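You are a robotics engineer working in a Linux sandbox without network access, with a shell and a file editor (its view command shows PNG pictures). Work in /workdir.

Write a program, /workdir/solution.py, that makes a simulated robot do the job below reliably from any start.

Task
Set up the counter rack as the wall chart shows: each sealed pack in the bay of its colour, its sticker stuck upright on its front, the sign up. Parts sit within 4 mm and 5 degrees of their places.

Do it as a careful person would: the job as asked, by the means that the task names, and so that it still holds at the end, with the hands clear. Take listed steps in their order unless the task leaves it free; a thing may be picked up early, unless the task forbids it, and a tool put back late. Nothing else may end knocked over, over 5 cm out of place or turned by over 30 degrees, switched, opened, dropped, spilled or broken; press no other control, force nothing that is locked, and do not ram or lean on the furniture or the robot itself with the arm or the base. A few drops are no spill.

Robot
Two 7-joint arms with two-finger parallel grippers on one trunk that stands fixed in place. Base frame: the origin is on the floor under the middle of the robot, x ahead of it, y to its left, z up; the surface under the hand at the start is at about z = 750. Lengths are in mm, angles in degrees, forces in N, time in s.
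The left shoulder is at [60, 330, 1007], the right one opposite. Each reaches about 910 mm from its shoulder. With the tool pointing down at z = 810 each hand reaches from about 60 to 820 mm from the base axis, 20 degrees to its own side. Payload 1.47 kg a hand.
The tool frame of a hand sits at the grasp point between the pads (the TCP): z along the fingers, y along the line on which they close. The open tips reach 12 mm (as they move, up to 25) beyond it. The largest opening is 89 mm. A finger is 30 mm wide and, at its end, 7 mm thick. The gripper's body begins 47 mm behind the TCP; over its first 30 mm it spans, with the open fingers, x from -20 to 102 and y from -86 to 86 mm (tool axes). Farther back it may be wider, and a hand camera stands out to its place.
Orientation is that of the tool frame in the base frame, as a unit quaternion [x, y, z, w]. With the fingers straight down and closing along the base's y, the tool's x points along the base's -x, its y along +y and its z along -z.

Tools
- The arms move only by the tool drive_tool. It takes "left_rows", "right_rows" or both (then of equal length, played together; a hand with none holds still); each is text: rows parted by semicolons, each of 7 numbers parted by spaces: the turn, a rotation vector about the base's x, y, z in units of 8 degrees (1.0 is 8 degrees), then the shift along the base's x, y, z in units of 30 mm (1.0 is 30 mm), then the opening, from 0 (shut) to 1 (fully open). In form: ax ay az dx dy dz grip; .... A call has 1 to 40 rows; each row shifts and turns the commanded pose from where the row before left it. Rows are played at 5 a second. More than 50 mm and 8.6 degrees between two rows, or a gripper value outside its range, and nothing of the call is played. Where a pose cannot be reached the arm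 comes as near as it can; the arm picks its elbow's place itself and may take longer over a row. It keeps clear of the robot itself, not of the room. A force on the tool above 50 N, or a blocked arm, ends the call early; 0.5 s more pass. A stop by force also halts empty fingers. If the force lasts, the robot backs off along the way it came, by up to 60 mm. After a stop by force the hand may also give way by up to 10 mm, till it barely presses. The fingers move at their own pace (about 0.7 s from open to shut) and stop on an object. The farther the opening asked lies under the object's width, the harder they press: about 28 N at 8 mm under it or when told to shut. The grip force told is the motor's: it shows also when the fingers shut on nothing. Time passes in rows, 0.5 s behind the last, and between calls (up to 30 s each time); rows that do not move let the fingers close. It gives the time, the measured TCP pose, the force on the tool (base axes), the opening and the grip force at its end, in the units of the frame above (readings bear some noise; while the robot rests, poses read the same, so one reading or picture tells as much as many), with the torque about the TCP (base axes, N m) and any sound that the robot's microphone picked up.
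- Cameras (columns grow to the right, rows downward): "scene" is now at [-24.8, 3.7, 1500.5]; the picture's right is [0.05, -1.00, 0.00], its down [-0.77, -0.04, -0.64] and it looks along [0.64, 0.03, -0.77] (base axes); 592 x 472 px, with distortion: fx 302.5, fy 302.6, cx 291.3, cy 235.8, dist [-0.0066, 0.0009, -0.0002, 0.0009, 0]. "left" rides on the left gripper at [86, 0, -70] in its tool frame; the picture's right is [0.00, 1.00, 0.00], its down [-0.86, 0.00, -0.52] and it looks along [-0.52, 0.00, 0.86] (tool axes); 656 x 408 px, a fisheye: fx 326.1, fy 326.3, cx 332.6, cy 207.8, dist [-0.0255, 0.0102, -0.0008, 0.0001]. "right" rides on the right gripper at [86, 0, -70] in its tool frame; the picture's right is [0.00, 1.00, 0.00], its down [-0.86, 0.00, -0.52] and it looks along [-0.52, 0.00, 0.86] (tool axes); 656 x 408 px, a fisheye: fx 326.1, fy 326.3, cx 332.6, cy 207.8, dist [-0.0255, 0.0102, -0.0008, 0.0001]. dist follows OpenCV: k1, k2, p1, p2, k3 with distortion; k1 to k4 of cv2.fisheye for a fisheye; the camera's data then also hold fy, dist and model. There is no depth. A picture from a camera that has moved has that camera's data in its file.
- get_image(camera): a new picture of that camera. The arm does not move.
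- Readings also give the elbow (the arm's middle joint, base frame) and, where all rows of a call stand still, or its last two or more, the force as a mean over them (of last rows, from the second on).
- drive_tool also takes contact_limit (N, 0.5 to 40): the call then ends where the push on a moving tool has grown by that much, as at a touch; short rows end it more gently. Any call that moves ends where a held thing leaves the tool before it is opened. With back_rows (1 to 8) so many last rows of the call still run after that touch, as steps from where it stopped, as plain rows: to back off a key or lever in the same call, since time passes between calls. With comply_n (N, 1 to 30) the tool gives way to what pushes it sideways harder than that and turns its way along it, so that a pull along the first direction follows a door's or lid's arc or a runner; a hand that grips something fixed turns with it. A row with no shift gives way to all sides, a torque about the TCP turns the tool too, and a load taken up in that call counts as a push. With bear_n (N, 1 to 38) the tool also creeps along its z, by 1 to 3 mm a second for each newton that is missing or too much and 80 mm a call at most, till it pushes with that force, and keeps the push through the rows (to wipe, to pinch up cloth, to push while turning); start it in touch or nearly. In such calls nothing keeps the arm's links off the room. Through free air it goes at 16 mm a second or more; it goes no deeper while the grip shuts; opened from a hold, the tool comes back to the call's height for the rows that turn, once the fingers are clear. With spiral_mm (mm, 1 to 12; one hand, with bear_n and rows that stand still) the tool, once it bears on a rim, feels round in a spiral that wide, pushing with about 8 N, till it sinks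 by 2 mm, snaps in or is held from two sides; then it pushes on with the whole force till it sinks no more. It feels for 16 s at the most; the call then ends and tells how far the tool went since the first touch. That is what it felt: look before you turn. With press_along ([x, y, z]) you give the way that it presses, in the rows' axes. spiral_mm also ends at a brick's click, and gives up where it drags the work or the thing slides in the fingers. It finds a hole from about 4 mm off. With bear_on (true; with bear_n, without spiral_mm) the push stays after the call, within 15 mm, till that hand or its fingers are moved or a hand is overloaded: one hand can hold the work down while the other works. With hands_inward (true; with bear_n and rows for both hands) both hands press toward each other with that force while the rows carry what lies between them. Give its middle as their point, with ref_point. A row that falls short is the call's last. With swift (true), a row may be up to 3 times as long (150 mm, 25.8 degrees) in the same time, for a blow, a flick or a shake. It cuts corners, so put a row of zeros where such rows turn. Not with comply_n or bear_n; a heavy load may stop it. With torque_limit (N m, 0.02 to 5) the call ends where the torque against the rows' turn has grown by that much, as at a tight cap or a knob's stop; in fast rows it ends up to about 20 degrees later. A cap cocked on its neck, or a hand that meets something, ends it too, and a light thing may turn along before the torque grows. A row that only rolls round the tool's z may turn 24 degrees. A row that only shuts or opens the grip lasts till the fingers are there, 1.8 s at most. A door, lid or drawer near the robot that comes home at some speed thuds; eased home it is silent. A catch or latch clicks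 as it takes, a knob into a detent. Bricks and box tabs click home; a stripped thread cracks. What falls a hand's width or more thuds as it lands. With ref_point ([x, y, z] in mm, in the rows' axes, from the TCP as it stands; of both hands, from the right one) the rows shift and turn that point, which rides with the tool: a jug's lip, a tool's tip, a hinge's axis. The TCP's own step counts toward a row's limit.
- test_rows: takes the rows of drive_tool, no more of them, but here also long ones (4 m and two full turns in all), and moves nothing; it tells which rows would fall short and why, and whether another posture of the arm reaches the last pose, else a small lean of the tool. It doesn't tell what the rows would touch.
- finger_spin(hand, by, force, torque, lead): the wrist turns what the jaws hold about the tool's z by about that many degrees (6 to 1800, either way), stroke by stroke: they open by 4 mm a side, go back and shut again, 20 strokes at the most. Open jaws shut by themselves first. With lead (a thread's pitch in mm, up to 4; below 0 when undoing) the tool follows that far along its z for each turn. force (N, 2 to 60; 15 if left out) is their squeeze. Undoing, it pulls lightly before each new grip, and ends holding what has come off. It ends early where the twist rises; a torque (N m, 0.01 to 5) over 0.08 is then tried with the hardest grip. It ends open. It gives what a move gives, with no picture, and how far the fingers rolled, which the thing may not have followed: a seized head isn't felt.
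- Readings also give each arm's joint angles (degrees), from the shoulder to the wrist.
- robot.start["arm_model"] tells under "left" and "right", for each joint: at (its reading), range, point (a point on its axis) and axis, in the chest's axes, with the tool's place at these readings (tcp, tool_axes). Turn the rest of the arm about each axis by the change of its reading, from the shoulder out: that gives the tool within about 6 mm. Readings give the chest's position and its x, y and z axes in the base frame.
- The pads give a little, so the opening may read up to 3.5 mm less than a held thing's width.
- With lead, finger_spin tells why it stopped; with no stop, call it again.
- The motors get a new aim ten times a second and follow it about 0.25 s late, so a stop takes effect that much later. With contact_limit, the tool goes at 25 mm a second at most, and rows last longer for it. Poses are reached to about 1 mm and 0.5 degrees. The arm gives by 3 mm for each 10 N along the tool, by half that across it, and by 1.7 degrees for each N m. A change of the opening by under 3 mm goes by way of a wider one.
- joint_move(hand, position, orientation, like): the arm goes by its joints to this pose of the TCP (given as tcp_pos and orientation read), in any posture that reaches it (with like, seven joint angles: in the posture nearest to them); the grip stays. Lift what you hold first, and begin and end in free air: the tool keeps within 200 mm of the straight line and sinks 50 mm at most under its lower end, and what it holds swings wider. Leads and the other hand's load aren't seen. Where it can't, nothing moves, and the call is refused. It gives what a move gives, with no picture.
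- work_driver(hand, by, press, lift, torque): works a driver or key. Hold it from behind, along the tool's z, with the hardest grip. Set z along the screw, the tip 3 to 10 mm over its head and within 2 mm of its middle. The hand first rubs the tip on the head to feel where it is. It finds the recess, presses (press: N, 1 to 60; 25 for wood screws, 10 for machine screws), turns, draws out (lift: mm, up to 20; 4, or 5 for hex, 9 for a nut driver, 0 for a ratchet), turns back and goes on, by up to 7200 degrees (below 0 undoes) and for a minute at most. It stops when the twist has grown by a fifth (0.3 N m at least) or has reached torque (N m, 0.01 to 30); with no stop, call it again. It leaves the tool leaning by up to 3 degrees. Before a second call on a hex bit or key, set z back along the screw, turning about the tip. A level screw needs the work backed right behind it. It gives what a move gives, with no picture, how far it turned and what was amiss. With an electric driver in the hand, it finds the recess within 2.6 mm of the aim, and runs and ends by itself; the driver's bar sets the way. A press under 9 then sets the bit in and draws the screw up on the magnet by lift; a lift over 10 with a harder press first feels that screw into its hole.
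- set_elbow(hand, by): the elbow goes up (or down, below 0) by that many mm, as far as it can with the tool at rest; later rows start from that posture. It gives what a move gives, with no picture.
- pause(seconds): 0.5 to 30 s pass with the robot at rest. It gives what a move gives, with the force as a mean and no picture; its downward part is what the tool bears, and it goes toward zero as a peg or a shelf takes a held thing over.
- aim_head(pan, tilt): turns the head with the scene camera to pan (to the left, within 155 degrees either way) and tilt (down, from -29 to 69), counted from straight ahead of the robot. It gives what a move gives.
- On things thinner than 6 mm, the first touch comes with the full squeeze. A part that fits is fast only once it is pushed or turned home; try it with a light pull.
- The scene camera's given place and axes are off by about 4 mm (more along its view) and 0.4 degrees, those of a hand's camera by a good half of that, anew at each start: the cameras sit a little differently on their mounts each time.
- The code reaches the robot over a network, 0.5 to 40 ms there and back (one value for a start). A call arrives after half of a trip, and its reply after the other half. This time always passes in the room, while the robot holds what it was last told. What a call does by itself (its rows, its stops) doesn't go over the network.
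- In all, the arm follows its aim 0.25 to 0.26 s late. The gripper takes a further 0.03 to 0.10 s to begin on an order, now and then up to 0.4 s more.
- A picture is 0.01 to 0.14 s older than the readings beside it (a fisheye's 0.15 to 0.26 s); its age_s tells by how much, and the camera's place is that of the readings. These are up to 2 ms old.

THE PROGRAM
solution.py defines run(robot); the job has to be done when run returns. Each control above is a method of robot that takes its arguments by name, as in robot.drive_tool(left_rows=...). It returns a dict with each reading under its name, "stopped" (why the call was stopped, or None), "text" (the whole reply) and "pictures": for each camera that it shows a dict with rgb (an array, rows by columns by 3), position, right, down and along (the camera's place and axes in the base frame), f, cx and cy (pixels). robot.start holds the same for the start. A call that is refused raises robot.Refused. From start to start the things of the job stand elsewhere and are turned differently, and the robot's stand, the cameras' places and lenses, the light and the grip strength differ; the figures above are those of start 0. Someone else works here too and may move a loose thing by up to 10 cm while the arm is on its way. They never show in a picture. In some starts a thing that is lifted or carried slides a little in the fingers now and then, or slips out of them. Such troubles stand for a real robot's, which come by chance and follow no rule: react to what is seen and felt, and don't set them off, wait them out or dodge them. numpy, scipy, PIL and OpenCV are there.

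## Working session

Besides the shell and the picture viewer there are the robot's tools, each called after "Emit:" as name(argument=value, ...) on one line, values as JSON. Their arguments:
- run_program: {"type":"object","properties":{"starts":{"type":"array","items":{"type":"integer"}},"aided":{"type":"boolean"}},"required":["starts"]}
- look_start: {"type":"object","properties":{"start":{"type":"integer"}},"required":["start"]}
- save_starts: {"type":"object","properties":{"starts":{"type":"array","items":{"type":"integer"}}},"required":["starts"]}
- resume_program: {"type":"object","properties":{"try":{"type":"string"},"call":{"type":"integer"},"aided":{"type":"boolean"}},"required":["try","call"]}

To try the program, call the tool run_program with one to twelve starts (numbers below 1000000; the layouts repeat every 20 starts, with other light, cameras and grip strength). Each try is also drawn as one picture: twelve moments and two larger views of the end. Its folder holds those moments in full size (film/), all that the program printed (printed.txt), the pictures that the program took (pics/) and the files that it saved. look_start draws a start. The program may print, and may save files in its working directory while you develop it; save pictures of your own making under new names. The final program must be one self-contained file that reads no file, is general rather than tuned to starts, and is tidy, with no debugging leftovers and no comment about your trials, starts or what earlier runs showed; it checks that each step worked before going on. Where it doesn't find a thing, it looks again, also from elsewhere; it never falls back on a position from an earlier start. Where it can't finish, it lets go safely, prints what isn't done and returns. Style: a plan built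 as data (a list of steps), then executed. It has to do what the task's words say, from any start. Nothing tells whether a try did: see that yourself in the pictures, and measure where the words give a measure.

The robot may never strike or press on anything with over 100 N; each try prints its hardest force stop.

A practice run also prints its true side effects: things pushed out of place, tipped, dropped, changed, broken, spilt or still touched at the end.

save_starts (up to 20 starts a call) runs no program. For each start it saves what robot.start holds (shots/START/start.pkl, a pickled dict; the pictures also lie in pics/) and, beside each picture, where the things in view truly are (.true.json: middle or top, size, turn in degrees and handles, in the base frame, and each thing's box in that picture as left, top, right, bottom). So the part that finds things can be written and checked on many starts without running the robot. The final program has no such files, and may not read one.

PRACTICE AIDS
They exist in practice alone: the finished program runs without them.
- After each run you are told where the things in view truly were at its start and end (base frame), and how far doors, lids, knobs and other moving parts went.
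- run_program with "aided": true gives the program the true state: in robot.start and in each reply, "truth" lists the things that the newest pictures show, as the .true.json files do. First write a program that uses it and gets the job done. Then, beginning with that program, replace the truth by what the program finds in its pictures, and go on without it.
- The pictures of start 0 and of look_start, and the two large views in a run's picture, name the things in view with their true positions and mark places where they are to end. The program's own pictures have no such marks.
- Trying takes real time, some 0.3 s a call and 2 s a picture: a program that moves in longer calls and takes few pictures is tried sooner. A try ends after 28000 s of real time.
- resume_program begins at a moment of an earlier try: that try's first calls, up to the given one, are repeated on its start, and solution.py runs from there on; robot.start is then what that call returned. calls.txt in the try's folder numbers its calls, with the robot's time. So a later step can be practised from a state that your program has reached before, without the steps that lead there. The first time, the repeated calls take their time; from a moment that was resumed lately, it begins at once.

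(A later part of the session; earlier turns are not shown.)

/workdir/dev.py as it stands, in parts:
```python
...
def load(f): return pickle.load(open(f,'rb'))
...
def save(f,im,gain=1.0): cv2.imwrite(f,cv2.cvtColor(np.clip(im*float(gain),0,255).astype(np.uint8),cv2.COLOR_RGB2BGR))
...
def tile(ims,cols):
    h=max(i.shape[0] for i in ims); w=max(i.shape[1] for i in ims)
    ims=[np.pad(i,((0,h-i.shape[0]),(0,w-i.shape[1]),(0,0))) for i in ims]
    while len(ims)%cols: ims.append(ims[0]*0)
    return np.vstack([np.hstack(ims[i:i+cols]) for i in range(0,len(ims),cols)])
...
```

View /workdir/tmp/a.png

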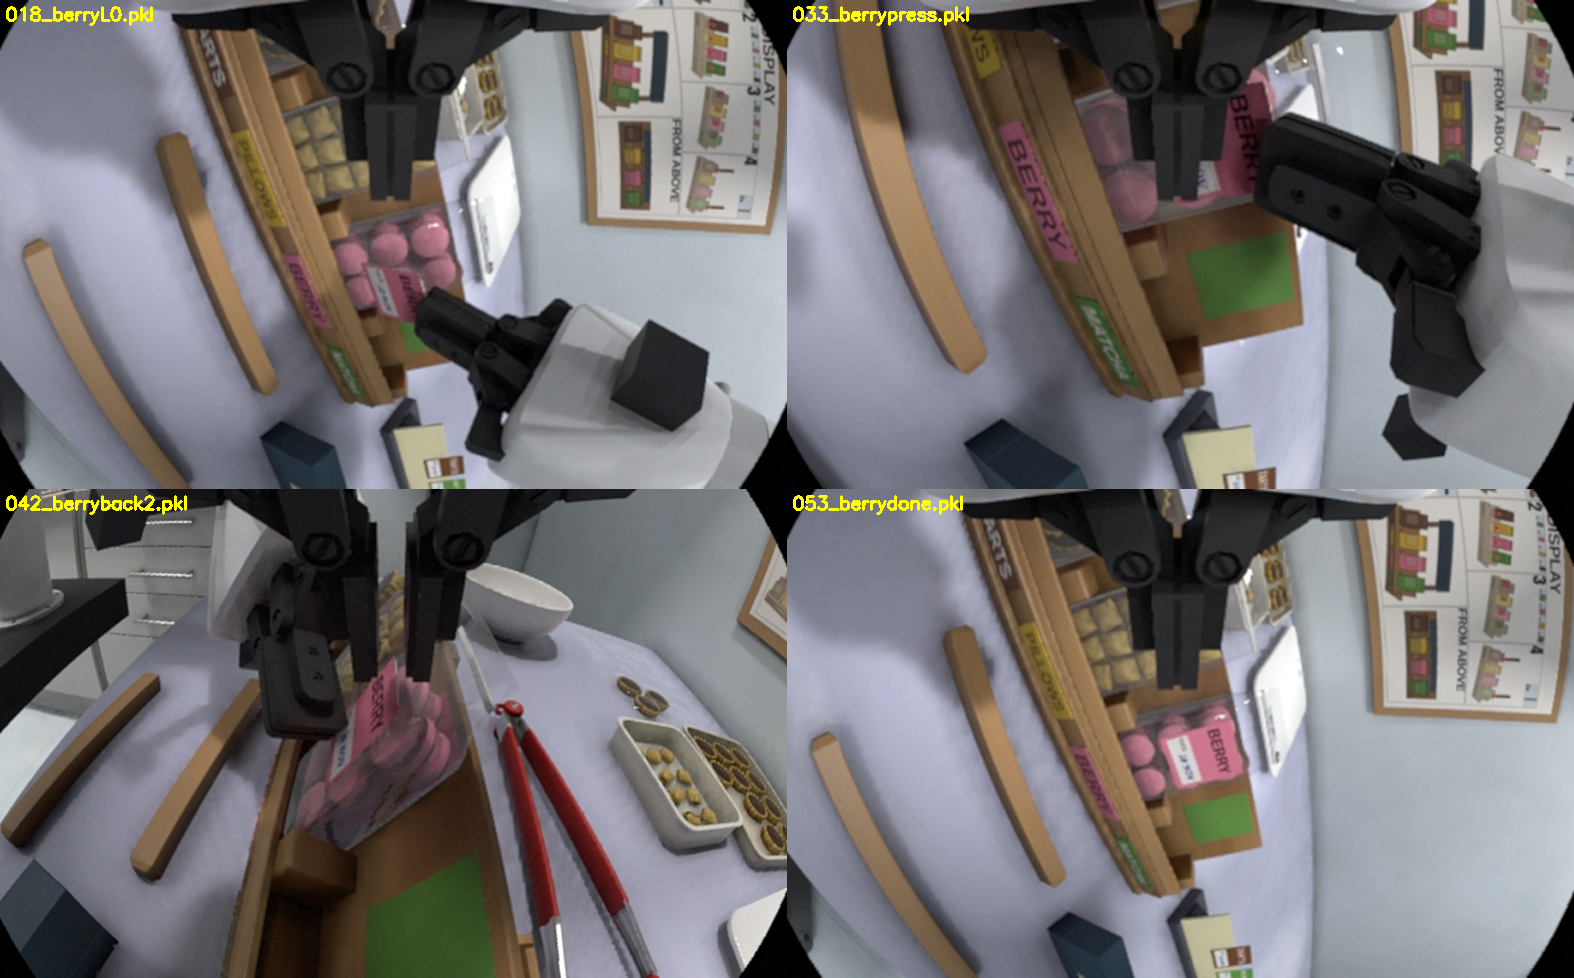

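```bash
cd /workdir; ./py - <<'E'
exec(open('/workdir/dev.py').read())
ims=[]
for n in ['c1','c2','c3','c4']:
    p=load(f'runs/003_start1/{n}.pkl')[0]; im=p['rgb'][::-1,::-1] if p['rgb'].shape[0]==408 else p['rgb']; print(n,p['position'],p['along'])
    ims.append(cv2.resize(np.ascontiguousarray(im),None,fx=1.2,fy=1.2,interpolation=cv2.INTER_CUBIC))
save('tmp/a.png',tile(ims,2),1.1)
E
```

```text
c1 [ 740.7  128.6 1163.3] [ 0.99  0.   -0.17]
c2 [ 740.9  127.5 1162.7] [ 0.99  0.   -0.17]
c3 [ 741.6  120.3 1156.1] [ 0.99  0.   -0.17]
c4 [ 793.2  161.  1030.6] [ 0.98 -0.   -0.2 ]
```

View /workdir/tmp/a.png

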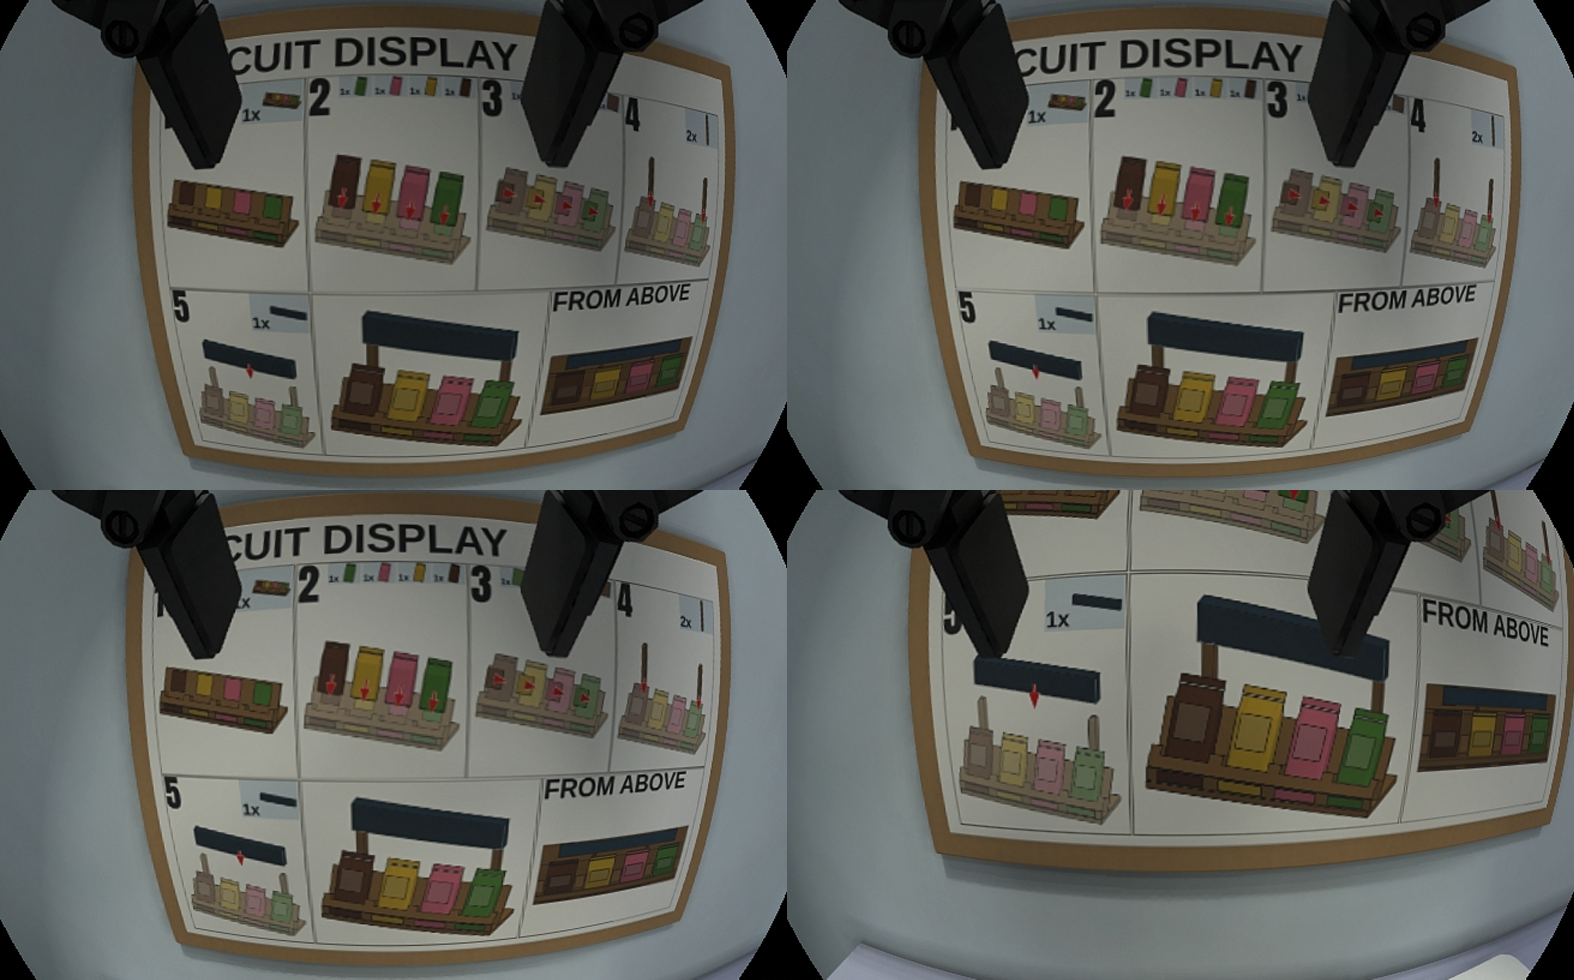

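```bash
cd /workdir && ls && cat src/a_base.py
```

```text
__pycache__
crop.py
dev.py
devtail.py
e1.py
e2.py
e3.py
kin.py
lib.py
mk.sh
mont.py
pics
py
runs
shots
solution.py
src
start0
tmp
vis.py
x1.py
x10.py
x2.py
x3.py
x4.py
x5.py
x6.py
x7.py
x8.py
x9.py
x_common.py
import cv2
import numpy as np
from scipy import ndimage
from scipy.spatial.transform import Rotation

# ---------------------------------------------------------------- geometry (mm, degrees)

X, Y, Z = np.eye(3)
TABLE = 750.0


def unit(v):
    v = np.asarray(v, float)
    return v / np.linalg.norm(v)


def turn(axis, degrees):
    return Rotation.from_rotvec(unit(axis) * np.radians(degrees)).as_matrix()


def rotvec(matrix):
    return Rotation.from_matrix(matrix).as_rotvec(degrees=True)


def angle_between(a, b):
    return np.degrees(np.arccos(np.clip(unit(a) @ unit(b), -1, 1)))


def axes_from(z, y):
    """The right-handed axes with this z, and with a y as near to the given one as can be."""
    z = unit(z)
    y = unit(y - z * (np.asarray(y) @ z))
    return np.column_stack([np.cross(y, z), y, z])


class Pose:
    """A place and a set of axes. `a * b` chains two poses; `a(points)` carries points out of a's frame."""

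    def __init__(self, p=(0, 0, 0), R=np.eye(3)):
        self.p, self.R = np.array(p, float), np.array(R, float)

    def __mul__(self, other):
        return Pose(self(other.p), self.R @ other.R)

    def __call__(self, points):
        return np.asarray(points, float) @ self.R.T + self.p

    def inverse(self):
        return Pose(-self.R.T @ self.p, self.R.T)

    def shifted(self, by):
        return Pose(self.p + by, self.R)

    def nudged(self, by):
        """Shifted by by[:3] and turned by the rotation vector by[3:], both in its own axes."""
        return self * Pose(by[:3], Rotation.from_rotvec(by[3:], degrees=True).as_matrix())

    def turned_about(self, point, axis, degrees):
        R = turn(axis, degrees)
        return Pose(point + R @ (self.p - point), R @ self.R)

    def gap(self, other):
        """Distance and angle to another pose."""
        return np.linalg.norm(self.p - other.p), np.linalg.norm(rotvec(self.R.T @ other.R))

    x = property(lambda self: self.R[:, 0])
    y = property(lambda self: self.R[:, 1])
    z = property(lambda self: self.R[:, 2])


def flat(x, y, z, yaw):
    return Pose((x, y, z), turn(Z, yaw))


# ---------------------------------------------------------------- cameras

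class View:
    """A picture with its lens and its camera's pose (x right, y down, z along the view)."""

    def __init__(self, picture, mount_error=Pose()):
        u, _, vt = np.linalg.svd(np.column_stack([picture[k] for k in ("right", "down", "along")]))
        self.pose = Pose(picture["position"], u @ vt) * mount_error
        self.rgb = np.asarray(picture["rgb"], np.float32)
        self.focal = np.array([picture["f"], picture.get("fy", picture["f"])])
        self.centre = np.array([picture["cx"], picture["cy"]])
        self.dist = np.asarray(picture.get("dist", np.zeros(5)), float)
        self.fisheye = picture.get("model") == "fisheye"
        self.clear = np.ones(self.rgb.shape[:2], np.uint8)

    def _bend(self, angle):
        return np.polyval([*self.dist[3::-1], 1], angle * angle)

    def project(self, points):
        q = (np.asarray(points, float) - self.pose.p) @ self.pose.R
        if self.fisheye:
            radius = np.hypot(q[..., 0], q[..., 1]) + 1e-9
            angle = np.arctan2(radius, q[..., 2])
            xy = q[..., :2] * (angle * self._bend(angle) / radius)[..., None]
        else:
            xy = q[..., :2] / np.maximum(q[..., 2:], 1e-3)
            r2 = np.minimum((xy * xy).sum(-1, keepdims=True), 4)
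            xy = xy * (1 + r2 * (self.dist[0] + r2 * self.dist[1]))
        return self.centre + self.focal * xy

    def rays(self, pixels):
        xy = (np.asarray(pixels, float) - self.centre) / self.focal
        radius = np.linalg.norm(xy, axis=-1, keepdims=True) + 1e-9
        angle = radius
        for _ in range(6):
            angle = radius / (self._bend(angle) if self.fisheye else 1 + self.dist[0] * angle ** 2)
        angle = angle if self.fisheye else np.arctan(angle)
        return np.concatenate([xy / radius * np.sin(angle), np.cos(angle)], -1) @ self.pose.R.T

    def on_plane(self, pixels, point, normal=Z):
        rays = self.rays(pixels)
        return self.pose.p + rays * ((point - self.pose.p) @ normal / (rays @ normal))[..., None]

    def sample(self, image, pixels, mode=cv2.INTER_LINEAR):
        pixels = np.asarray(pixels, np.float32)
        shape = pixels.shape[:-1]
        grid = pixels.reshape(-1, shape[-1] if len(shape) > 1 else 1, 2)
        return cv2.remap(image, grid, None, mode).reshape(shape + image.shape[2:])

    def sees(self, pixels):
        return self.sample(self.clear, pixels, cv2.INTER_NEAREST) > 0


# ---------------------------------------------------------------- fitting models to edges

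class Edges:
    """Short straight pieces of a model's edges, each with the colour step expected across it."""

    def __init__(self, lines, piece=10.0):
        """lines: (start, end, direction to the outside, colour step from the outside to the inside)."""
        rows = []
        for index, (start, end, outward, step) in enumerate(lines):
            start, end = np.asarray(start, float), np.asarray(end, float)
            count = max(1, round(np.linalg.norm(end - start) / piece))
            half = (end - start) / (2 * count)
            rows += [(start + (2 * i + 1) * half, half, unit(outward), unit(step), index) for i in range(count)]
        self.middle, self.half, self.outward, self.step, self.line = (np.array(c) for c in zip(*rows))


def match_edges(view, pose, edges, reach, weakest):
    """Seeks each piece up to `reach` pixels to either side. Gives its pixel, its normal, and if it was seen and found."""
    along = np.linspace(-0.8, 0.8, 5)[:, None]
    pixels = view.project(pose(edges.middle[:, None] + edges.half[:, None] * along))
    normal = (pixels[:, -1] - pixels[:, 0]) @ [[0, 1], [-1, 0]]
    normal /= np.linalg.norm(normal, axis=1, keepdims=True) + 1e-9
    outward = view.project(pose(edges.middle + edges.outward)) - pixels[:, 2]
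    normal *= np.where((normal * outward).sum(1) < 0, -1, 1)[:, None]
    offsets = np.arange(-reach - 2, reach + 2.1, 0.5)
    grid = pixels[:, :, None] + normal[:, None, None] * offsets[:, None]
    profile = np.einsum("npoc,nc->no", view.sample(view.rgb, grid), edges.step) / len(along)
    slope = -2 * ndimage.gaussian_filter1d(profile, 1.6, axis=1, order=1, mode="nearest")
    clear = ndimage.minimum_filter1d(view.sees(grid).all(1), 9, axis=1)
    peak = (slope >= np.roll(slope, 1, 1)) & (slope >= np.roll(slope, -1, 1)) & clear & (abs(offsets) <= reach)
    score = np.where(peak, slope, 0) / (1 + (offsets / reach) ** 2)
    best = np.clip(score.argmax(1), 1, len(offsets) - 2)
    before, top, after = (slope[np.arange(len(best)), best + k] for k in (-1, 0, 1))
    shift = offsets[best] + 0.25 * np.clip((after - before) / (2 * top - before - after + 1e-9), -1, 1)
    found = (score.max(1) > 0) & (top > weakest)
    return pixels[:, 2] + normal * shift[:, None], normal, clear[:, len(offsets) // 2], found


def fit_edges(views, edges_for, pose, freedom, reaches=(8, 5, 3, 2), weakest=2.5):
    """Moves `pose` till the model's edges lie on the pictures'.

    edges_for(view, pose) gives the edges that this view can show; freedom is how far the pose may be
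    off along and about each of its own axes. Gives the pose and the share of seen pieces that agree."""
    freedom = np.asarray(freedom, float)
    free = np.flatnonzero(freedom)
    change = np.zeros(6)
    for reach in reaches:
        now = pose.nudged(change)
        matches, seen = [], 0
        for view in views:
            edges = edges_for(view, now)
            pixel, normal, visible, found = match_edges(view, now, edges, reach, weakest)
            matches.append((view, edges.middle[found], pixel[found], normal[found]))
            seen += (visible | found).sum()

        def misses(by):
            moved = pose.nudged(by)
            return np.concatenate([((v.project(moved(m)) - px) * n).sum(1) for v, m, px, n in matches])

        if len(misses(change)) < 4:
            return now, 0.0
        slopes = np.column_stack([(misses(change + 0.1 * np.eye(6)[k]) - misses(change)) / 0.1 for k in free])
        for width in (reach, reach / 2, reach / 4, reach / 4):
            miss = misses(change)
            weighted = slopes.T / (1 + (miss / width) ** 2)
            prior = 1 / freedom[free] ** 2
            change[free] -= np.linalg.solve(weighted @ slopes + np.diag(prior), weighted @ miss + prior * change[free])
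    return pose.nudged(change), (abs(misses(change)) < 1.2).sum() / max(seen, 8)
```

```bash
cd /workdir && cat src/b_hand.py src/c_control.py
```

```text
# ---------------------------------------------------------------- solids and the room between them

class Box:
    def __init__(self, pose, low, high):
        self.pose = pose * Pose(np.add(low, high) / 2)
        self.half = np.abs(np.subtract(high, low)) / 2

    def carried(self, pose):
        return Box(pose * self.pose, -self.half, self.half)

    def distance(self, points):
        """How far points lie outside (above 0) or inside (below 0)."""
        beyond = np.abs((points - self.pose.p) @ self.pose.R) - self.half
        return np.linalg.norm(np.maximum(beyond, 0), axis=-1) + np.minimum(beyond.max(-1), 0)

    def skin(self, spacing):
        """Points all over its faces."""
        steps = [np.linspace(-h, h, int(np.ceil(2 * h / spacing)) + 1) for h in self.half]
        points = np.stack(np.meshgrid(*steps), -1).reshape(-1, 3)
        return self.pose(points[(np.abs(points) > self.half - 1e-6).any(1)])


def rod(start, end, width, depth):
    """A box from start to end; its width lies as near to x as can be."""
    length = np.linalg.norm(np.subtract(end, start))
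    return Box(Pose(start, axes_from(np.subtract(end, start), X)), (-depth / 2, -width / 2, 0), (depth / 2, width / 2, length))


def room(points, solids):
    """The least distance from the points to the solids."""
    return min((solid.distance(points).min() for solid in solids), default=np.inf)


# ---------------------------------------------------------------- the hand's shape

MOUNT = Pose((85.5, 0, -70), axes_from((-0.5167, 0, 0.8562), (-0.8562, 0, -0.5167)))
FULL_OPENING = 89.0
DARKER = (-1, -1, -1)


def tip_reach(opening):
    """How far the fingertips stand beyond the TCP; they swing on links of 55 mm."""
    return np.sqrt(55 ** 2 - (35.5 - (FULL_OPENING - opening) / 2) ** 2) - 30


def finger_solids(opening):
    y, z = opening / 2, tip_reach(opening)
    return [Box(Pose(), (-15, side * y, z - back), (15, side * (y + thick), z - short))
            for side in (1, -1) for short, back, thick in ((0, 11, 7), (11, 42, 12))]


def body_solids(opening):
    """All of the hand but the fingers: knuckles, palm, camera and wrist."""
    y, z = opening / 2, tip_reach(opening)
    wide, back = np.interp(opening, (0, 64, 89), (55, 74, 82)), np.interp(opening, (0, 64, 89), (42, 56, 67))
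    knuckles = [rod((0, side * (y + 10), z - 40), (0, side * wide, 3 - back), 18, 17) for side in (1, -1)]
    return knuckles + [Box(Pose(), (-9, -wide, -back - 10), (9, wide, -back)), Box(Pose(), (-24, -49, -150), (32, 49, -47)),
                       Box(Pose(), (-55, -20, -120), (-24, 20, -80)), Box(MOUNT, (-13, -13, -22), (13, 13, 6)),
                       rod((32, 0, -122), (80, 0, -88), 12, 12), Box(Pose(), (-42, -45, -260), (42, 45, -150))]


def skin_of(solids, spacing):
    return np.vstack([solid.skin(spacing) for solid in solids])


def finger_edges(opening):
    y, z = opening / 2, tip_reach(opening)
    lines = []
    for side in (np.array([1, 1, 1]), np.array([1, -1, 1])):
        lines += [(side * (-15, y + 0.15, z - 24), side * (-15, y + 0.15, z - 4), -side * Y, DARKER),
                  (side * (-11, y + 1, z), side * (11, y + 1, z), -side * Y, DARKER),
                  (side * (15, y + 3, z - 2.3), side * (15, y + 6, z - 2.3), Z, DARKER),
                  (side * (15, y + 7.1, z - 14), side * (15, y + 7.1, z - 3), side * Y, DARKER),
                  (side * (15, y + 8, z - 36), side * (15, y + 8, z - 21), side * Y, DARKER)]
    return Edges(lines, 3.5)


def mount_error_from(picture, opening):
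    """Where the camera truly sits against its given place, judged by the fingers' outline; and how well that fits."""
    view = View(picture)
    view.pose, view.rgb = Pose(), 30 * np.log(view.rgb + 25)
    edges = finger_edges(opening)
    tool, quality = fit_edges([view], lambda *_: edges, MOUNT.inverse(), (5, 5, 5, 0, 0, 0), (14, 10, 5, 3, 2))
    return MOUNT.inverse() * tool.inverse(), quality


# ---------------------------------------------------------------- moving the arms

class Trouble(Exception):
    """A step can't go on as planned."""


class Kinematics:
    def __init__(self, start, side):
        model = start["arm_model"][side]
        chest = Pose(start["chest position"], np.transpose(start["chest axes"]))
        self.home, self.limits = np.array(model["at"]), np.array(model["range"])
        self.points = chest(model["point"])
        self.axes = np.array([unit(chest.R @ axis) for axis in model["axis"]])
        self.tool = chest * Pose(model["tcp"], np.transpose(model["tool_axes"]))

    def forward(self, joints):
        """The tool's pose, a point on each joint's axis, and the axes."""
        turns = Rotation.from_rotvec(self.axes * (joints - self.home)[:, None], degrees=True).as_matrix()
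        R, p, points, axes = np.eye(3), np.zeros(3), [], []
        for step, point, axis in zip(turns, self.points, self.axes):
            points.append(R @ point + p)
            axes.append(R @ axis)
            R, p = R @ step, points[-1] - R @ step @ point
        return Pose(p, R) * self.tool, np.array(points), np.array(axes)

    def inverse(self, goal, joints):
        """The joint angles near the given ones that reach the goal, or None. A shift of 300 mm counts as a radian."""
        for _ in range(30):
            tool, points, axes = self.forward(joints)
            miss = np.r_[(goal.p - tool.p) / 300, np.radians(rotvec(goal.R @ tool.R.T))]
            if np.linalg.norm(miss) < 0.002:
                return joints
            jacobian = np.vstack([np.cross(axes, tool.p - points).T / 300, axes.T])
            step = np.degrees(jacobian.T @ np.linalg.solve(jacobian @ jacobian.T + 1e-3 * np.eye(6), miss))
            joints = np.clip(joints + step * min(1, 30 / abs(step).max()), self.limits[:, 0] + 2, self.limits[:, 1] - 2)
        return None

    def strain(self, joints):
        """Grows near the joints' limits, with a stretched arm or wrist, and with a low elbow or wrist."""
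        play = np.minimum(joints - self.limits[:, 0], self.limits[:, 1] - joints)
        elbow, wrist = self.forward(joints)[1][3:5, 2] - TABLE
        lacks = np.r_[25 - play, 0.7 * (60 - joints[3]), 0.7 * (20 - abs(joints[5])), (350 - elbow) / 5, (190 - wrist) / 2]
        return np.sum(np.maximum(0, lacks) ** 2) / 10 + abs(joints[2]) / 15

    def posture(self, path, now=None):
        """The easiest joint angles for path[0] from which the rest of the path can be followed, and their cost."""
        to_goal = path[0].p - self.points[0]
        bearing = np.degrees(np.arctan2(to_goal[1], to_goal[0])) * np.sign(self.axes[0][2])
        best = None, np.inf
        for swivel in (0, 50, -50):
            for roll in (-110, 0, 110):
                first = joints = self.inverse(path[0], np.array([bearing + swivel, -10, -0.8 * swivel, 110, 0, 70, roll]))
                cost = 0
                for goal in path:
                    joints = None if joints is None else self.inverse(goal, joints)
                    cost = np.inf if joints is None else max(cost, self.strain(joints))
                if now is not None and cost < np.inf:
                    cost += abs(first - now).max() / 25
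                if cost < best[1]:
                    best = first, cost
        return best


class Hand:
    def __init__(self, robot, side, readings):
        self.robot, self.side, self.readings = robot, side, readings
        self.arm = Kinematics(robot.start, side)
        self.aim, self.opening = self.pose, FULL_OPENING
        self.mount_error = Pose()

    def _read(self, name):
        return np.array(self.readings[f"{self.side}_{name}"], float)

    pose = property(lambda self: Pose(self._read("tcp_pos"), Rotation.from_quat(self._read("orientation")).as_matrix()))
    joints = property(lambda self: self._read("joint angles"))
    force = property(lambda self: self._read("wrist_force"))
    width = property(lambda self: float(self._read("grip_width")))

    def _note(self, reply, goal):
        self.readings.update(reply)
        distance, angle = self.pose.gap(goal)
        on_course = not reply["stopped"] and distance < 6 and angle < 3
        self.aim = goal if on_course else self.pose
        return on_course

    def _rows(self, goals, step, swing):
        rows, last = [], self.aim
        for goal in goals:
            shift, spin = goal.p - last.p, rotvec(goal.R @ last.R.T)
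            count = int(max(1, np.ceil(np.linalg.norm(shift) / step), np.ceil(np.linalg.norm(spin) / swing)))
            rows += [([*(spin / count / 8), *(shift / count / 30)], Pose(last.p + shift * k, Rotation.from_rotvec(
                spin * k, degrees=True).as_matrix() @ last.R)) for k in np.arange(1, count + 1) / count]
            last = goal
        return rows

    def drive(self, *goals, step=25.0, swing=6.0, rest=1, **options):
        """Goes straight from goal to goal, `step` mm a row at most. Tells whether it arrived."""
        rows = self._rows(goals, step, swing)
        rows += [([0] * 6, goals[-1] if goals else self.aim)] * rest
        grip = self.opening / FULL_OPENING
        for first in range(0, len(rows), 40):
            batch = rows[first:first + 40]
            text = ";".join(" ".join(f"{v:.5f}" for v in (*row, grip)) for row, _ in batch)
            if not self._note(self.robot.drive_tool(**{f"{self.side}_rows": text}, **options), batch[-1][1]):
                return False
        return True

    def move(self, *goals, **options):
        if not self.drive(*goals, **options):
            raise Trouble(f"the {self.side} hand didn't arrive ({self.readings['stopped'] or 'out of reach'})")

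    def settle(self, goal, within=0.4):
        """Takes out what is left between the hand and a goal that is near."""
        for _ in range(3):
            distance, angle = self.pose.gap(goal)
            if distance < within and angle < 0.35:
                break
            self.move(Pose(self.aim.p + goal.p - self.pose.p, goal.R @ self.pose.R.T @ self.aim.R), rest=2)

    def grip(self, opening):
        self.opening = float(np.clip(opening, 0, FULL_OPENING))
        self.drive(rest=3)

    def travel(self, *path):
        """Goes through free air to path[0], in a posture from which the rest of the path can be driven."""
        joints, _ = self.arm.posture(path, self.joints)
        if joints is None:
            raise Trouble(f"out of the {self.side} arm's reach")
        goal = path[0]
        try:
            reply = self.robot.joint_move(hand=self.side, position=goal.p.tolist(), like=joints.tolist(),
                                          orientation=Rotation.from_matrix(goal.R).as_quat().tolist())
        except self.robot.Refused as refusal:
            raise Trouble(f"the {self.side} arm can't go there ({refusal})")
        if not self._note(reply, goal):
            raise Trouble(f"the {self.side} hand didn't arrive ({reply['stopped']})")

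    def picture(self):
        self.readings.update(self.robot.pause(seconds=0.5))
        return self.robot.get_image(camera=self.side)["pictures"][self.side]

    def look(self):
        return View(self.picture(), self.mount_error)
```

```bash
cd /workdir && cat devtail.py x_common.py x10.py dev.py mk.sh py
```

```text
import pickle
np.set_printoptions(suppress=True,precision=1,linewidth=200)
ARM={'arm_model': {'left': {'at': [84.39, -39.23, -46.37, 117.51, -27.32, 91.63, -135.56], 'range': [[-175.0, 175.0], [-116.0, 118.0], [-175.0, 175.0], [-3.0, 181.0], [-175.0, 175.0], [-95.0, 178.0], [-175.0, 175.0]], 'point': [[60.0, 330.0, 0.0], [60.0, 330.0, 0.0], [41.9, 514.4, 227.0], [82.4, 490.2, 249.9], [350.3, 277.3, 328.7], [350.3, 277.3, 328.7], [404.7, 224.1, 231.8]], 'axis': [[0.0, 0.0, -1.0], [0.9952, 0.0978, 0.0], [0.0618, -0.6294, -0.7746], [0.6318, 0.6255, -0.4578], [-0.7138, 0.6997, -0.0292], [0.7, 0.7142, 0.0011], [-0.0013, -0.0002, 1.0]], 'slides': [False, False, False, False, False, False, False], 'tcp': [404.9, 224.2, 82.0], 'tool_axes': [[-1.0, -0.0003, -0.0013], [-0.0003, 1.0, 0.0002], [0.0013, 0.0002, -1.0]]}, 'right': {'at': [23.55, -0.13, 4.54, 106.92, 0.01, 73.2, -151.91], 'range': [[-175.0, 175.0], [-116.0, 118.0], [-175.0, 175.0], [-3.0, 181.0], [-175.0, 175.0], [-95.0, 178.0], [-175.0, 175.0]], 'point': [[60.0, -330.0, 0.0], [60.0, -330.0, 0.0], [59.4, -330.3, 293.0], [105.7, -305.5, 293.1], [414.8, -140.6, 268.3], [414.8, -140.6, 268.3], [481.8, -104.9, 171.3]], 'axis': [[0.0, 0.0, 1.0], [-0.3996, 0.9167, 0.0], [-0.0021, -0.0009, 1.0], [-0.4708, 0.8822, -0.0002], [0.8446, 0.4507, -0.289], [-0.4708, 0.8823, -0.0001], [0.0001, -0.0001, -1.0]], 'slides': [False, False, False, False, False, False, False], 'tcp': [481.8, -104.9, 21.5], 'tool_axes': [[-1.0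, 0.0001, -0.0001], [0.0001, 1.0, -0.0001], [0.0001, -0.0001, -1.0]]}}, 'chest position': [-0.0, 0.0, 1006.9], 'chest axes': [[1.0, -0.0002, 0.0], [0.0002, 1.0, 0.0], [0.0, 0.0, 1.0]]}
class Spy:
    def __init__(s,r):
        s.r=r; s.start=dict(r.start); s.Refused=r.Refused; s.truth={}; s.n=0; s.last=dict(r.start); s.verbose=True; s.tag=''
        s.resumed='arm_model' not in s.start or s.start.get('clock',1)>0
        if 'arm_model' not in s.start: s.start.update(ARM)
        s.upd(r.start)
    def upd(s,rep):
        T={}
        for t in rep.get('truth') or []: T.setdefault(t['name'],[]).append(t)
        s.truth.update(T); s.last.update(rep)
    def __getattr__(s,name):
        def f(**k):
            rep=getattr(s.r,name)(**k); s.n+=1; s.upd(rep)
            if name=='get_image':
                c=k['camera']; pickle.dump((rep['pictures'][c],rep.get('truth'),{a:b for a,b in s.last.items() if a!='pictures'}),open('%03d%s.pkl'%(s.n,s.tag),'wb')); s.tag=''
            elif name not in('pause','test_rows','aim_head') and s.verbose:
                h=k.get('hand') or ('left' if 'left_rows' in k else 'right')
                snd=[l for l in rep['text'].split('\n') if 'sound' in l or 'heard' in l]
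                print('  #%d'%s.n,name[:5],h[0],rep[h+'_tcp_pos'],'F',rep[h+'_wrist_force'],'T',rep[h+'_torque'],'w',rep[h+'_grip_width'],rep[h+'_grip_force'],(rep['stopped'] or '')[:60],*snd, np.round(rep[h+'_joint angles']).astype(int) if name=='joint_move' else '')
            return rep
        return f
    def T(s,name,i=0):
        t=s.truth[name][i]; return flat(*t['centre'],t['yaw'])
    def show(s,*names):
        for n in names:
            for t in s.truth.get(n,[]): print('   TRUE',n,t['centre'],t['size'],t['yaw'],t['tilt'],t['foot_top_z'])
def snap(h,tag=''):
    h.robot.tag='_'+tag; return h.look()
NAMES={'tart':'tart','pillow':'pillow biscuit','berry':'berry biscuit','matcha':'matcha biscuit'}
DOWN=axes_from(-Z,Y)
SLOPE=Pose((0,21.1,92.5),turn(X,60))
BAYS={'tart':-120,'pillow':-40,'berry':40,'matcha':120}
def setup(robot):
    r=Spy(robot); rd=dict(r.start); L,R=Hand(r,'left',rd),Hand(r,'right',rd)
    for h in (L,R):
        if not r.resumed: h.mount_error=mount_error_from(r.start['pictures'][h.side],h.width)[0]
        else: h.opening=h.width if h.width>1.5 else 0
    if 'counter rack' not in r.truth: r.get_image(camera='scene')
    rack=r.T('counter rack').shifted(-46*Z)
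    return r,L,R,rack
def park(h): h.travel(Pose((330,560*(1 if h.side=='left' else -1),1080),DOWN))
def pack_grasp(tilt=30,s0=-8,h=10):
    z=np.array([0,-np.sin(np.radians(tilt)),-np.cos(np.radians(tilt))])
    return Pose(np.array([0,s0,h-13])-tip_reach(55)*z,axes_from(z,-X))
def do_pack(r,L,rack,k):
    name='sealed %s pack'%NAMES[k]; P=r.T(name); G=pack_grasp(); g=P*G
    print('==',k,G.x)
    L.opening=66
    L.travel(g.shifted(150*Z),g); L.move(g*Pose(-50*Z)); snap(L,k+'a'); r.show(name)
    g=r.T(name)*G
    L.move(g*Pose(-50*Z)); L.settle(g*Pose(-50*Z))
    L.move(g,step=8,contact_limit=5); L.grip(48); L.move(g.shifted(170*Z))
    snap(L,k+'b'); r.show(name)
    place=lambda up,out:rack*SLOPE*Pose((BAYS[k],-26+up,13+out))*G
    L.travel(place(120,60),place(0,0)); L.move(place(30,10)); L.move(place(26,1.7)); L.settle(place(26,1.7)); snap(L,k+'c'); r.show(name)
    L.drive(place(-3,1.7),step=4,contact_limit=3)
    print('in slope',((rack*SLOPE).inverse()*L.pose*G.inverse()).p)
    L.grip(64); L.move(L.aim*Pose(-60*Z),step=12); snap(L,k+'d'); r.show(name,'counter rack')
    print('true in slope',(rack*SLOPE).inverse()(r.T(name).p))
    L.move(L.aim.shifted(100*Z))
def cam_pose(target,dist,along,right):
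    a=unit(along); R=axes_from(a,np.cross(a,right))
    return Pose(np.asarray(target)-a*dist,R)*MOUNT.inverse()
def sticker_pose(r,k): return r.T(NAMES[k]+' sticker')*Pose(R=turn(X,60))
def pinch(lean=0,deep=11,side=1):
    z=turn(X,lean)@-Y
    return Pose(np.array([0,22-deep,0])-tip_reach(0)*z,axes_from(z,side*-Z))
def st_rep(r,R,F,k,tag,L=None):
    snap(R,k+tag)
    if L: snap(L,k+tag)
    t=r.truth[NAMES[k]+' sticker'][0]; pk=r.truth['sealed %s pack'%NAMES[k]][0]
    print(tag,'sticker',F.inverse()(t['centre']),t['yaw'],t['tilt'],'| pack',F.inverse()(pk['centre']),pk['tilt'],'| tip',F.inverse()(R.pose((0,0,24.4))),r.last['right_wrist_force'],R.width)
def st_pick(r,R,k,lean,deep,front=1.0):
    name=NAMES[k]+' sticker'
    S=sticker_pose(r,k); g=S*Pose((0,0,front))*pinch(lean,deep,-1)
    R.opening=20
    R.travel(g*Pose(-100*Z),g); R.move(g*Pose(-30*Z)); R.move(g,step=6); R.grip(0); print('pinch',r.last['right_wrist_force'],R.width); snap(R,k+'pinch'); r.show(name)
    R.move(g.shifted(S.z*20-S.y*3),step=3); R.move(R.aim.shifted(120*Z)); snap(R,k+'held'); r.show(name,'sticker stand')
    t=r.truth[name][0]; H=R.pose.inverse()*r.T(name)*Pose(R=turn(X,t['tilt'])); print('in hand',H.p,H.y,R.width)
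    return H
def tip_pose(F,th,y,h):
    z=turn(X,th)@-Y
    return F*Pose(np.array([0,y,h])-tip_reach(0)*z,axes_from(z,Z))
STRIP=44/3
def pinch2(rho=20,deep=11.5,ux=5):
    z=turn(Z,-rho)@-Y
    return Pose(np.array([ux,STRIP-deep+15*np.sin(np.radians(rho)),0])-24.4*z,axes_from(z,Z))
def tab(F,th,hh):
    return F*Pose((0,-STRIP/2+np.sqrt(STRIP**2-min(hh,7)**2)-max(0,hh-7)*0.55,hh),turn(X,th))
def presser(F,u,y,h=0):
    al,az=np.radians([60,-15]); a=np.array([-np.sin(al)*np.cos(az),-np.sin(al)*np.sin(az),np.cos(al)])
    R=axes_from(-a,np.cross(a,Z))
    if R[2,0]<0: R=R@turn(Z,180)
    return F*Pose(np.array([u,y,h])-R@[-15,0,24.4],R)
def trial(r,L,R,rack,k,th,bear=3):
    print('=====',k,'th',th); name=NAMES[k]+' sticker'; G=pinch2()
    S=sticker_pose(r,k); g=S*Pose((0,STRIP/2,0.7),turn(X,30))*G
    R.opening=20
    R.travel(g*Pose(-100*Z),g); R.move(g*Pose(-30*Z)); R.move(g,step=6); R.grip(0); print('pinch',r.last['right_wrist_force'],R.width); snap(R,k+'pinch'); r.show(name)
    R.move(g.shifted(S.z*20-S.y*3),step=3); R.move(R.aim.shifted(120*Z)); snap(R,k+'held'); r.show(name,'sticker stand')
    t=r.truth[name][0]; H=(R.pose*G.inverse()).inverse()*r.T(name)*Pose(R=turn(X,t['tilt'])); print('in tab frame',H.p+(0,STRIP/2,0),rotvec(H.R))
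    G=Pose(-(H.p+(0,STRIP/2,0))*(1,1,0))*G
    F=rack*SLOPE*Pose((BAYS[k],-28.8+1,26))
    L.opening=0; P=presser(F,-6,-15.5)
    back=P.shifted(12*F.z)*Pose(-110*Z)
    L.travel(back.shifted(60*Z),back,P); L.move(back)
    R.travel((tab(F,th,50)*G).shifted(40*Z),tab(F,th,6)*G,(tab(F,th,6)*G).shifted(25*F.y)); R.move(tab(F,th,30)*G); snap(L,k+'L0')
    R.move(tab(F,th,20)*G,tab(F,th,7)*G,step=3); st_rep(r,R,F,k,'laid')
    print(r.test_rows(left_rows=' '.join(map(str,[0,0,0,*((P.p-L.aim.p)/30),0])))['text'][:400])
    L.move(P.shifted(12*F.z)*Pose(-20*Z)); L.move(P.shifted(12*F.z),P.shifted(3*F.z),step=4); st_rep(r,R,F,k,'near',L)
    L.drive(rest=10,bear_n=bear,press_along=(-F.z).tolist(),bear_on=True); print('L',(P.inverse()(L.pose.p))@P.R.T@F.R,L.force); st_rep(r,R,F,k,'press',L)
    R.grip(8); st_rep(r,R,F,k,'open')
    R.move(R.aim.shifted(6*F.y+1*F.z),step=2); st_rep(r,R,F,k,'back1'); print(r.last['left_wrist_force'])
    R.move(R.aim.shifted(16*F.y),step=3); st_rep(r,R,F,k,'back2',L); print(r.last['left_wrist_force'])
    R.move(R.aim*Pose(-80*Z)); R.travel(Pose((450,-350,1050),DOWN))
    L.aim=L.pose; h=(P.inverse()(L.pose.p)@P.R.T@F.z)
    for y in (0,15):
        L.move(L.aim.shifted(4*F.z),presser(F,-2,y,h+4),step=5)
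        L.drive(rest=10,bear_n=bear,press_along=(-F.z).tolist()); L.aim=L.pose; print('dab',y,L.force,(P.inverse()(L.pose.p))@P.R.T@F.R)
    L.move(L.aim.shifted(12*F.z),back); st_rep(r,L,F,k,'done'); r.show('counter rack')
    L.move(back.shifted(80*Z))
    return abs(F.inverse()(r.T(NAMES[k]+' sticker').p)[2])<10
def run(robot):
    r,L,R,rack=setup(robot); r.verbose=False
    park(L)
    r.get_image(camera='scene')
    trial(r,L,R,rack,'berry',40) and trial(r,L,R,rack,'pillow',40) and trial(r,L,R,rack,'tart',45)
import pickle,sys,glob,os,json
for f in sorted(glob.glob('/workdir/src/[a-y]_*.py')): exec(compile(open(f).read(),f,'exec'))
np.set_printoptions(suppress=True,precision=2,linewidth=170)
def load(f): return pickle.load(open(f,'rb'))
def start(s): return load(f'/workdir/shots/{s}/start.pkl')
def mounts(s):
    st=start(s); return {h:mount_error_from(st['pictures'][h],st[h+'_grip_width'])[0] for h in ('left','right')}
def save(f,im,gain=1.0): cv2.imwrite(f,cv2.cvtColor(np.clip(im*float(gain),0,255).astype(np.uint8),cv2.COLOR_RGB2BGR))
def gridview(v,T,a0,a1,b0,b1,res=0.25,step=10,gain=1.5,label=''):
    a=np.arange(a0,a1,res)+res/2; b=np.arange(b1,b0,-res)-res/2
    P=T(np.stack(np.broadcast_arrays(a[None,:],b[:,None],0),-1))
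    im=v.sample(v.rgb,v.project(P),cv2.INTER_CUBIC)
    im=np.clip(im*float(gain),0,255).astype(np.uint8); ov=im.copy()
    for a in range(int(np.ceil(a0/step))*step,int(a1)+1,step):
        x=int(round((a-a0)/res-.5)); cv2.line(ov,(x,0),(x,im.shape[0]),(0,255,255),1)
    for b in range(int(np.ceil(b0/step))*step,int(b1)+1,step):
        y=int(round((b1-b)/res-.5)); cv2.line(ov,(0,y),(im.shape[1],y),(0,255,255),1)
    im=cv2.addWeighted(im,0.75,ov,0.25,0)
    for a in range(int(np.ceil(a0/step/2))*step*2,int(a1)+1,step*2):
        cv2.putText(im,str(a),(int((a-a0)/res)-8,im.shape[0]-3),0,0.38,(255,255,0),1)
    for b in range(int(np.ceil(b0/step/2))*step*2,int(b1)+1,step*2):
        cv2.putText(im,str(b),(0,int((b1-b)/res)+4),0,0.38,(255,255,0),1)
    cv2.putText(im,label,(30,14),0,0.5,(255,255,255),1)
    return im
def tile(ims,cols):
    h=max(i.shape[0] for i in ims); w=max(i.shape[1] for i in ims)
    ims=[np.pad(i,((0,h-i.shape[0]),(0,w-i.shape[1]),(0,0))) for i in ims]
    while len(ims)%cols: ims.append(ims[0]*0)
    return np.vstack([np.hstack(ims[i:i+cols]) for i in range(0,len(ims),cols)])
def overlay(v,segs,k=2,gain=1.4,crop=None,flip=True,col=(0,255,255)):
    im=np.clip(cv2.resize(v.rgb,None,fx=k,fy=k,interpolation=cv2.INTER_CUBIC)*gain,0,255).astype(np.uint8); U=[]
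    for a,b in segs:
        uv=(v.project(np.linspace(a,b,12))+.5)*k-.5; U.append(uv)
        cv2.polylines(im,[np.round(np.clip(uv,-5000,5000)*8).astype(np.int32)],False,col,1,cv2.LINE_AA,3)
    if crop and U:
        U=np.vstack(U); lo=np.maximum(U.min(0)-crop,0).astype(int); hi=(U.max(0)+crop).astype(int); im=im[lo[1]:hi[1],lo[0]:hi[0]]
    return np.ascontiguousarray(im[::-1,::-1]) if flip else im
def segs_of(T,e): return [(T(m-h*.8),T(m+h*.8)) for m,h in zip(e.middle,e.half)]
def tri(obs):
    A=np.zeros((3,3)); B=np.zeros(3)
    for v,uv in obs:
        d=v.rays(uv); M=np.eye(3)-np.outer(d,d); A+=M; B+=M@v.pose.p
    P=np.linalg.solve(A,B)
    return P,np.array([np.linalg.norm(v.project(P)-uv) for v,uv in obs])
def truth(s):
    T={}
    for c in ['scene','left','right']:
        for t in json.load(open(f'/workdir/shots/{s}/pics/000_{c}.true.json'))['things']:
            if not any(u['centre']==t['centre'] for u in T.get(t['name'],[])): T.setdefault(t['name'],[]).append(t)
    return T
def tpose(t): return flat(*t['centre'],t['yaw'])
NAMES={'tart':'tart','pillow':'pillow biscuit','berry':'berry biscuit','matcha':'matcha biscuit'}
#!/bin/bash
cd /workdir
if [ -z "$1" ]; then cat src/[a-z]_*.py > solution.py; else cat src/[a-z]_*.py devtail.py "$@" > solution.py; fi
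python3 -m py_compile solution.py
#!/bin/bash
cd /workdir; PYTHONPATH=/workdir:$PYTHONPATH exec python3 "$@"
```

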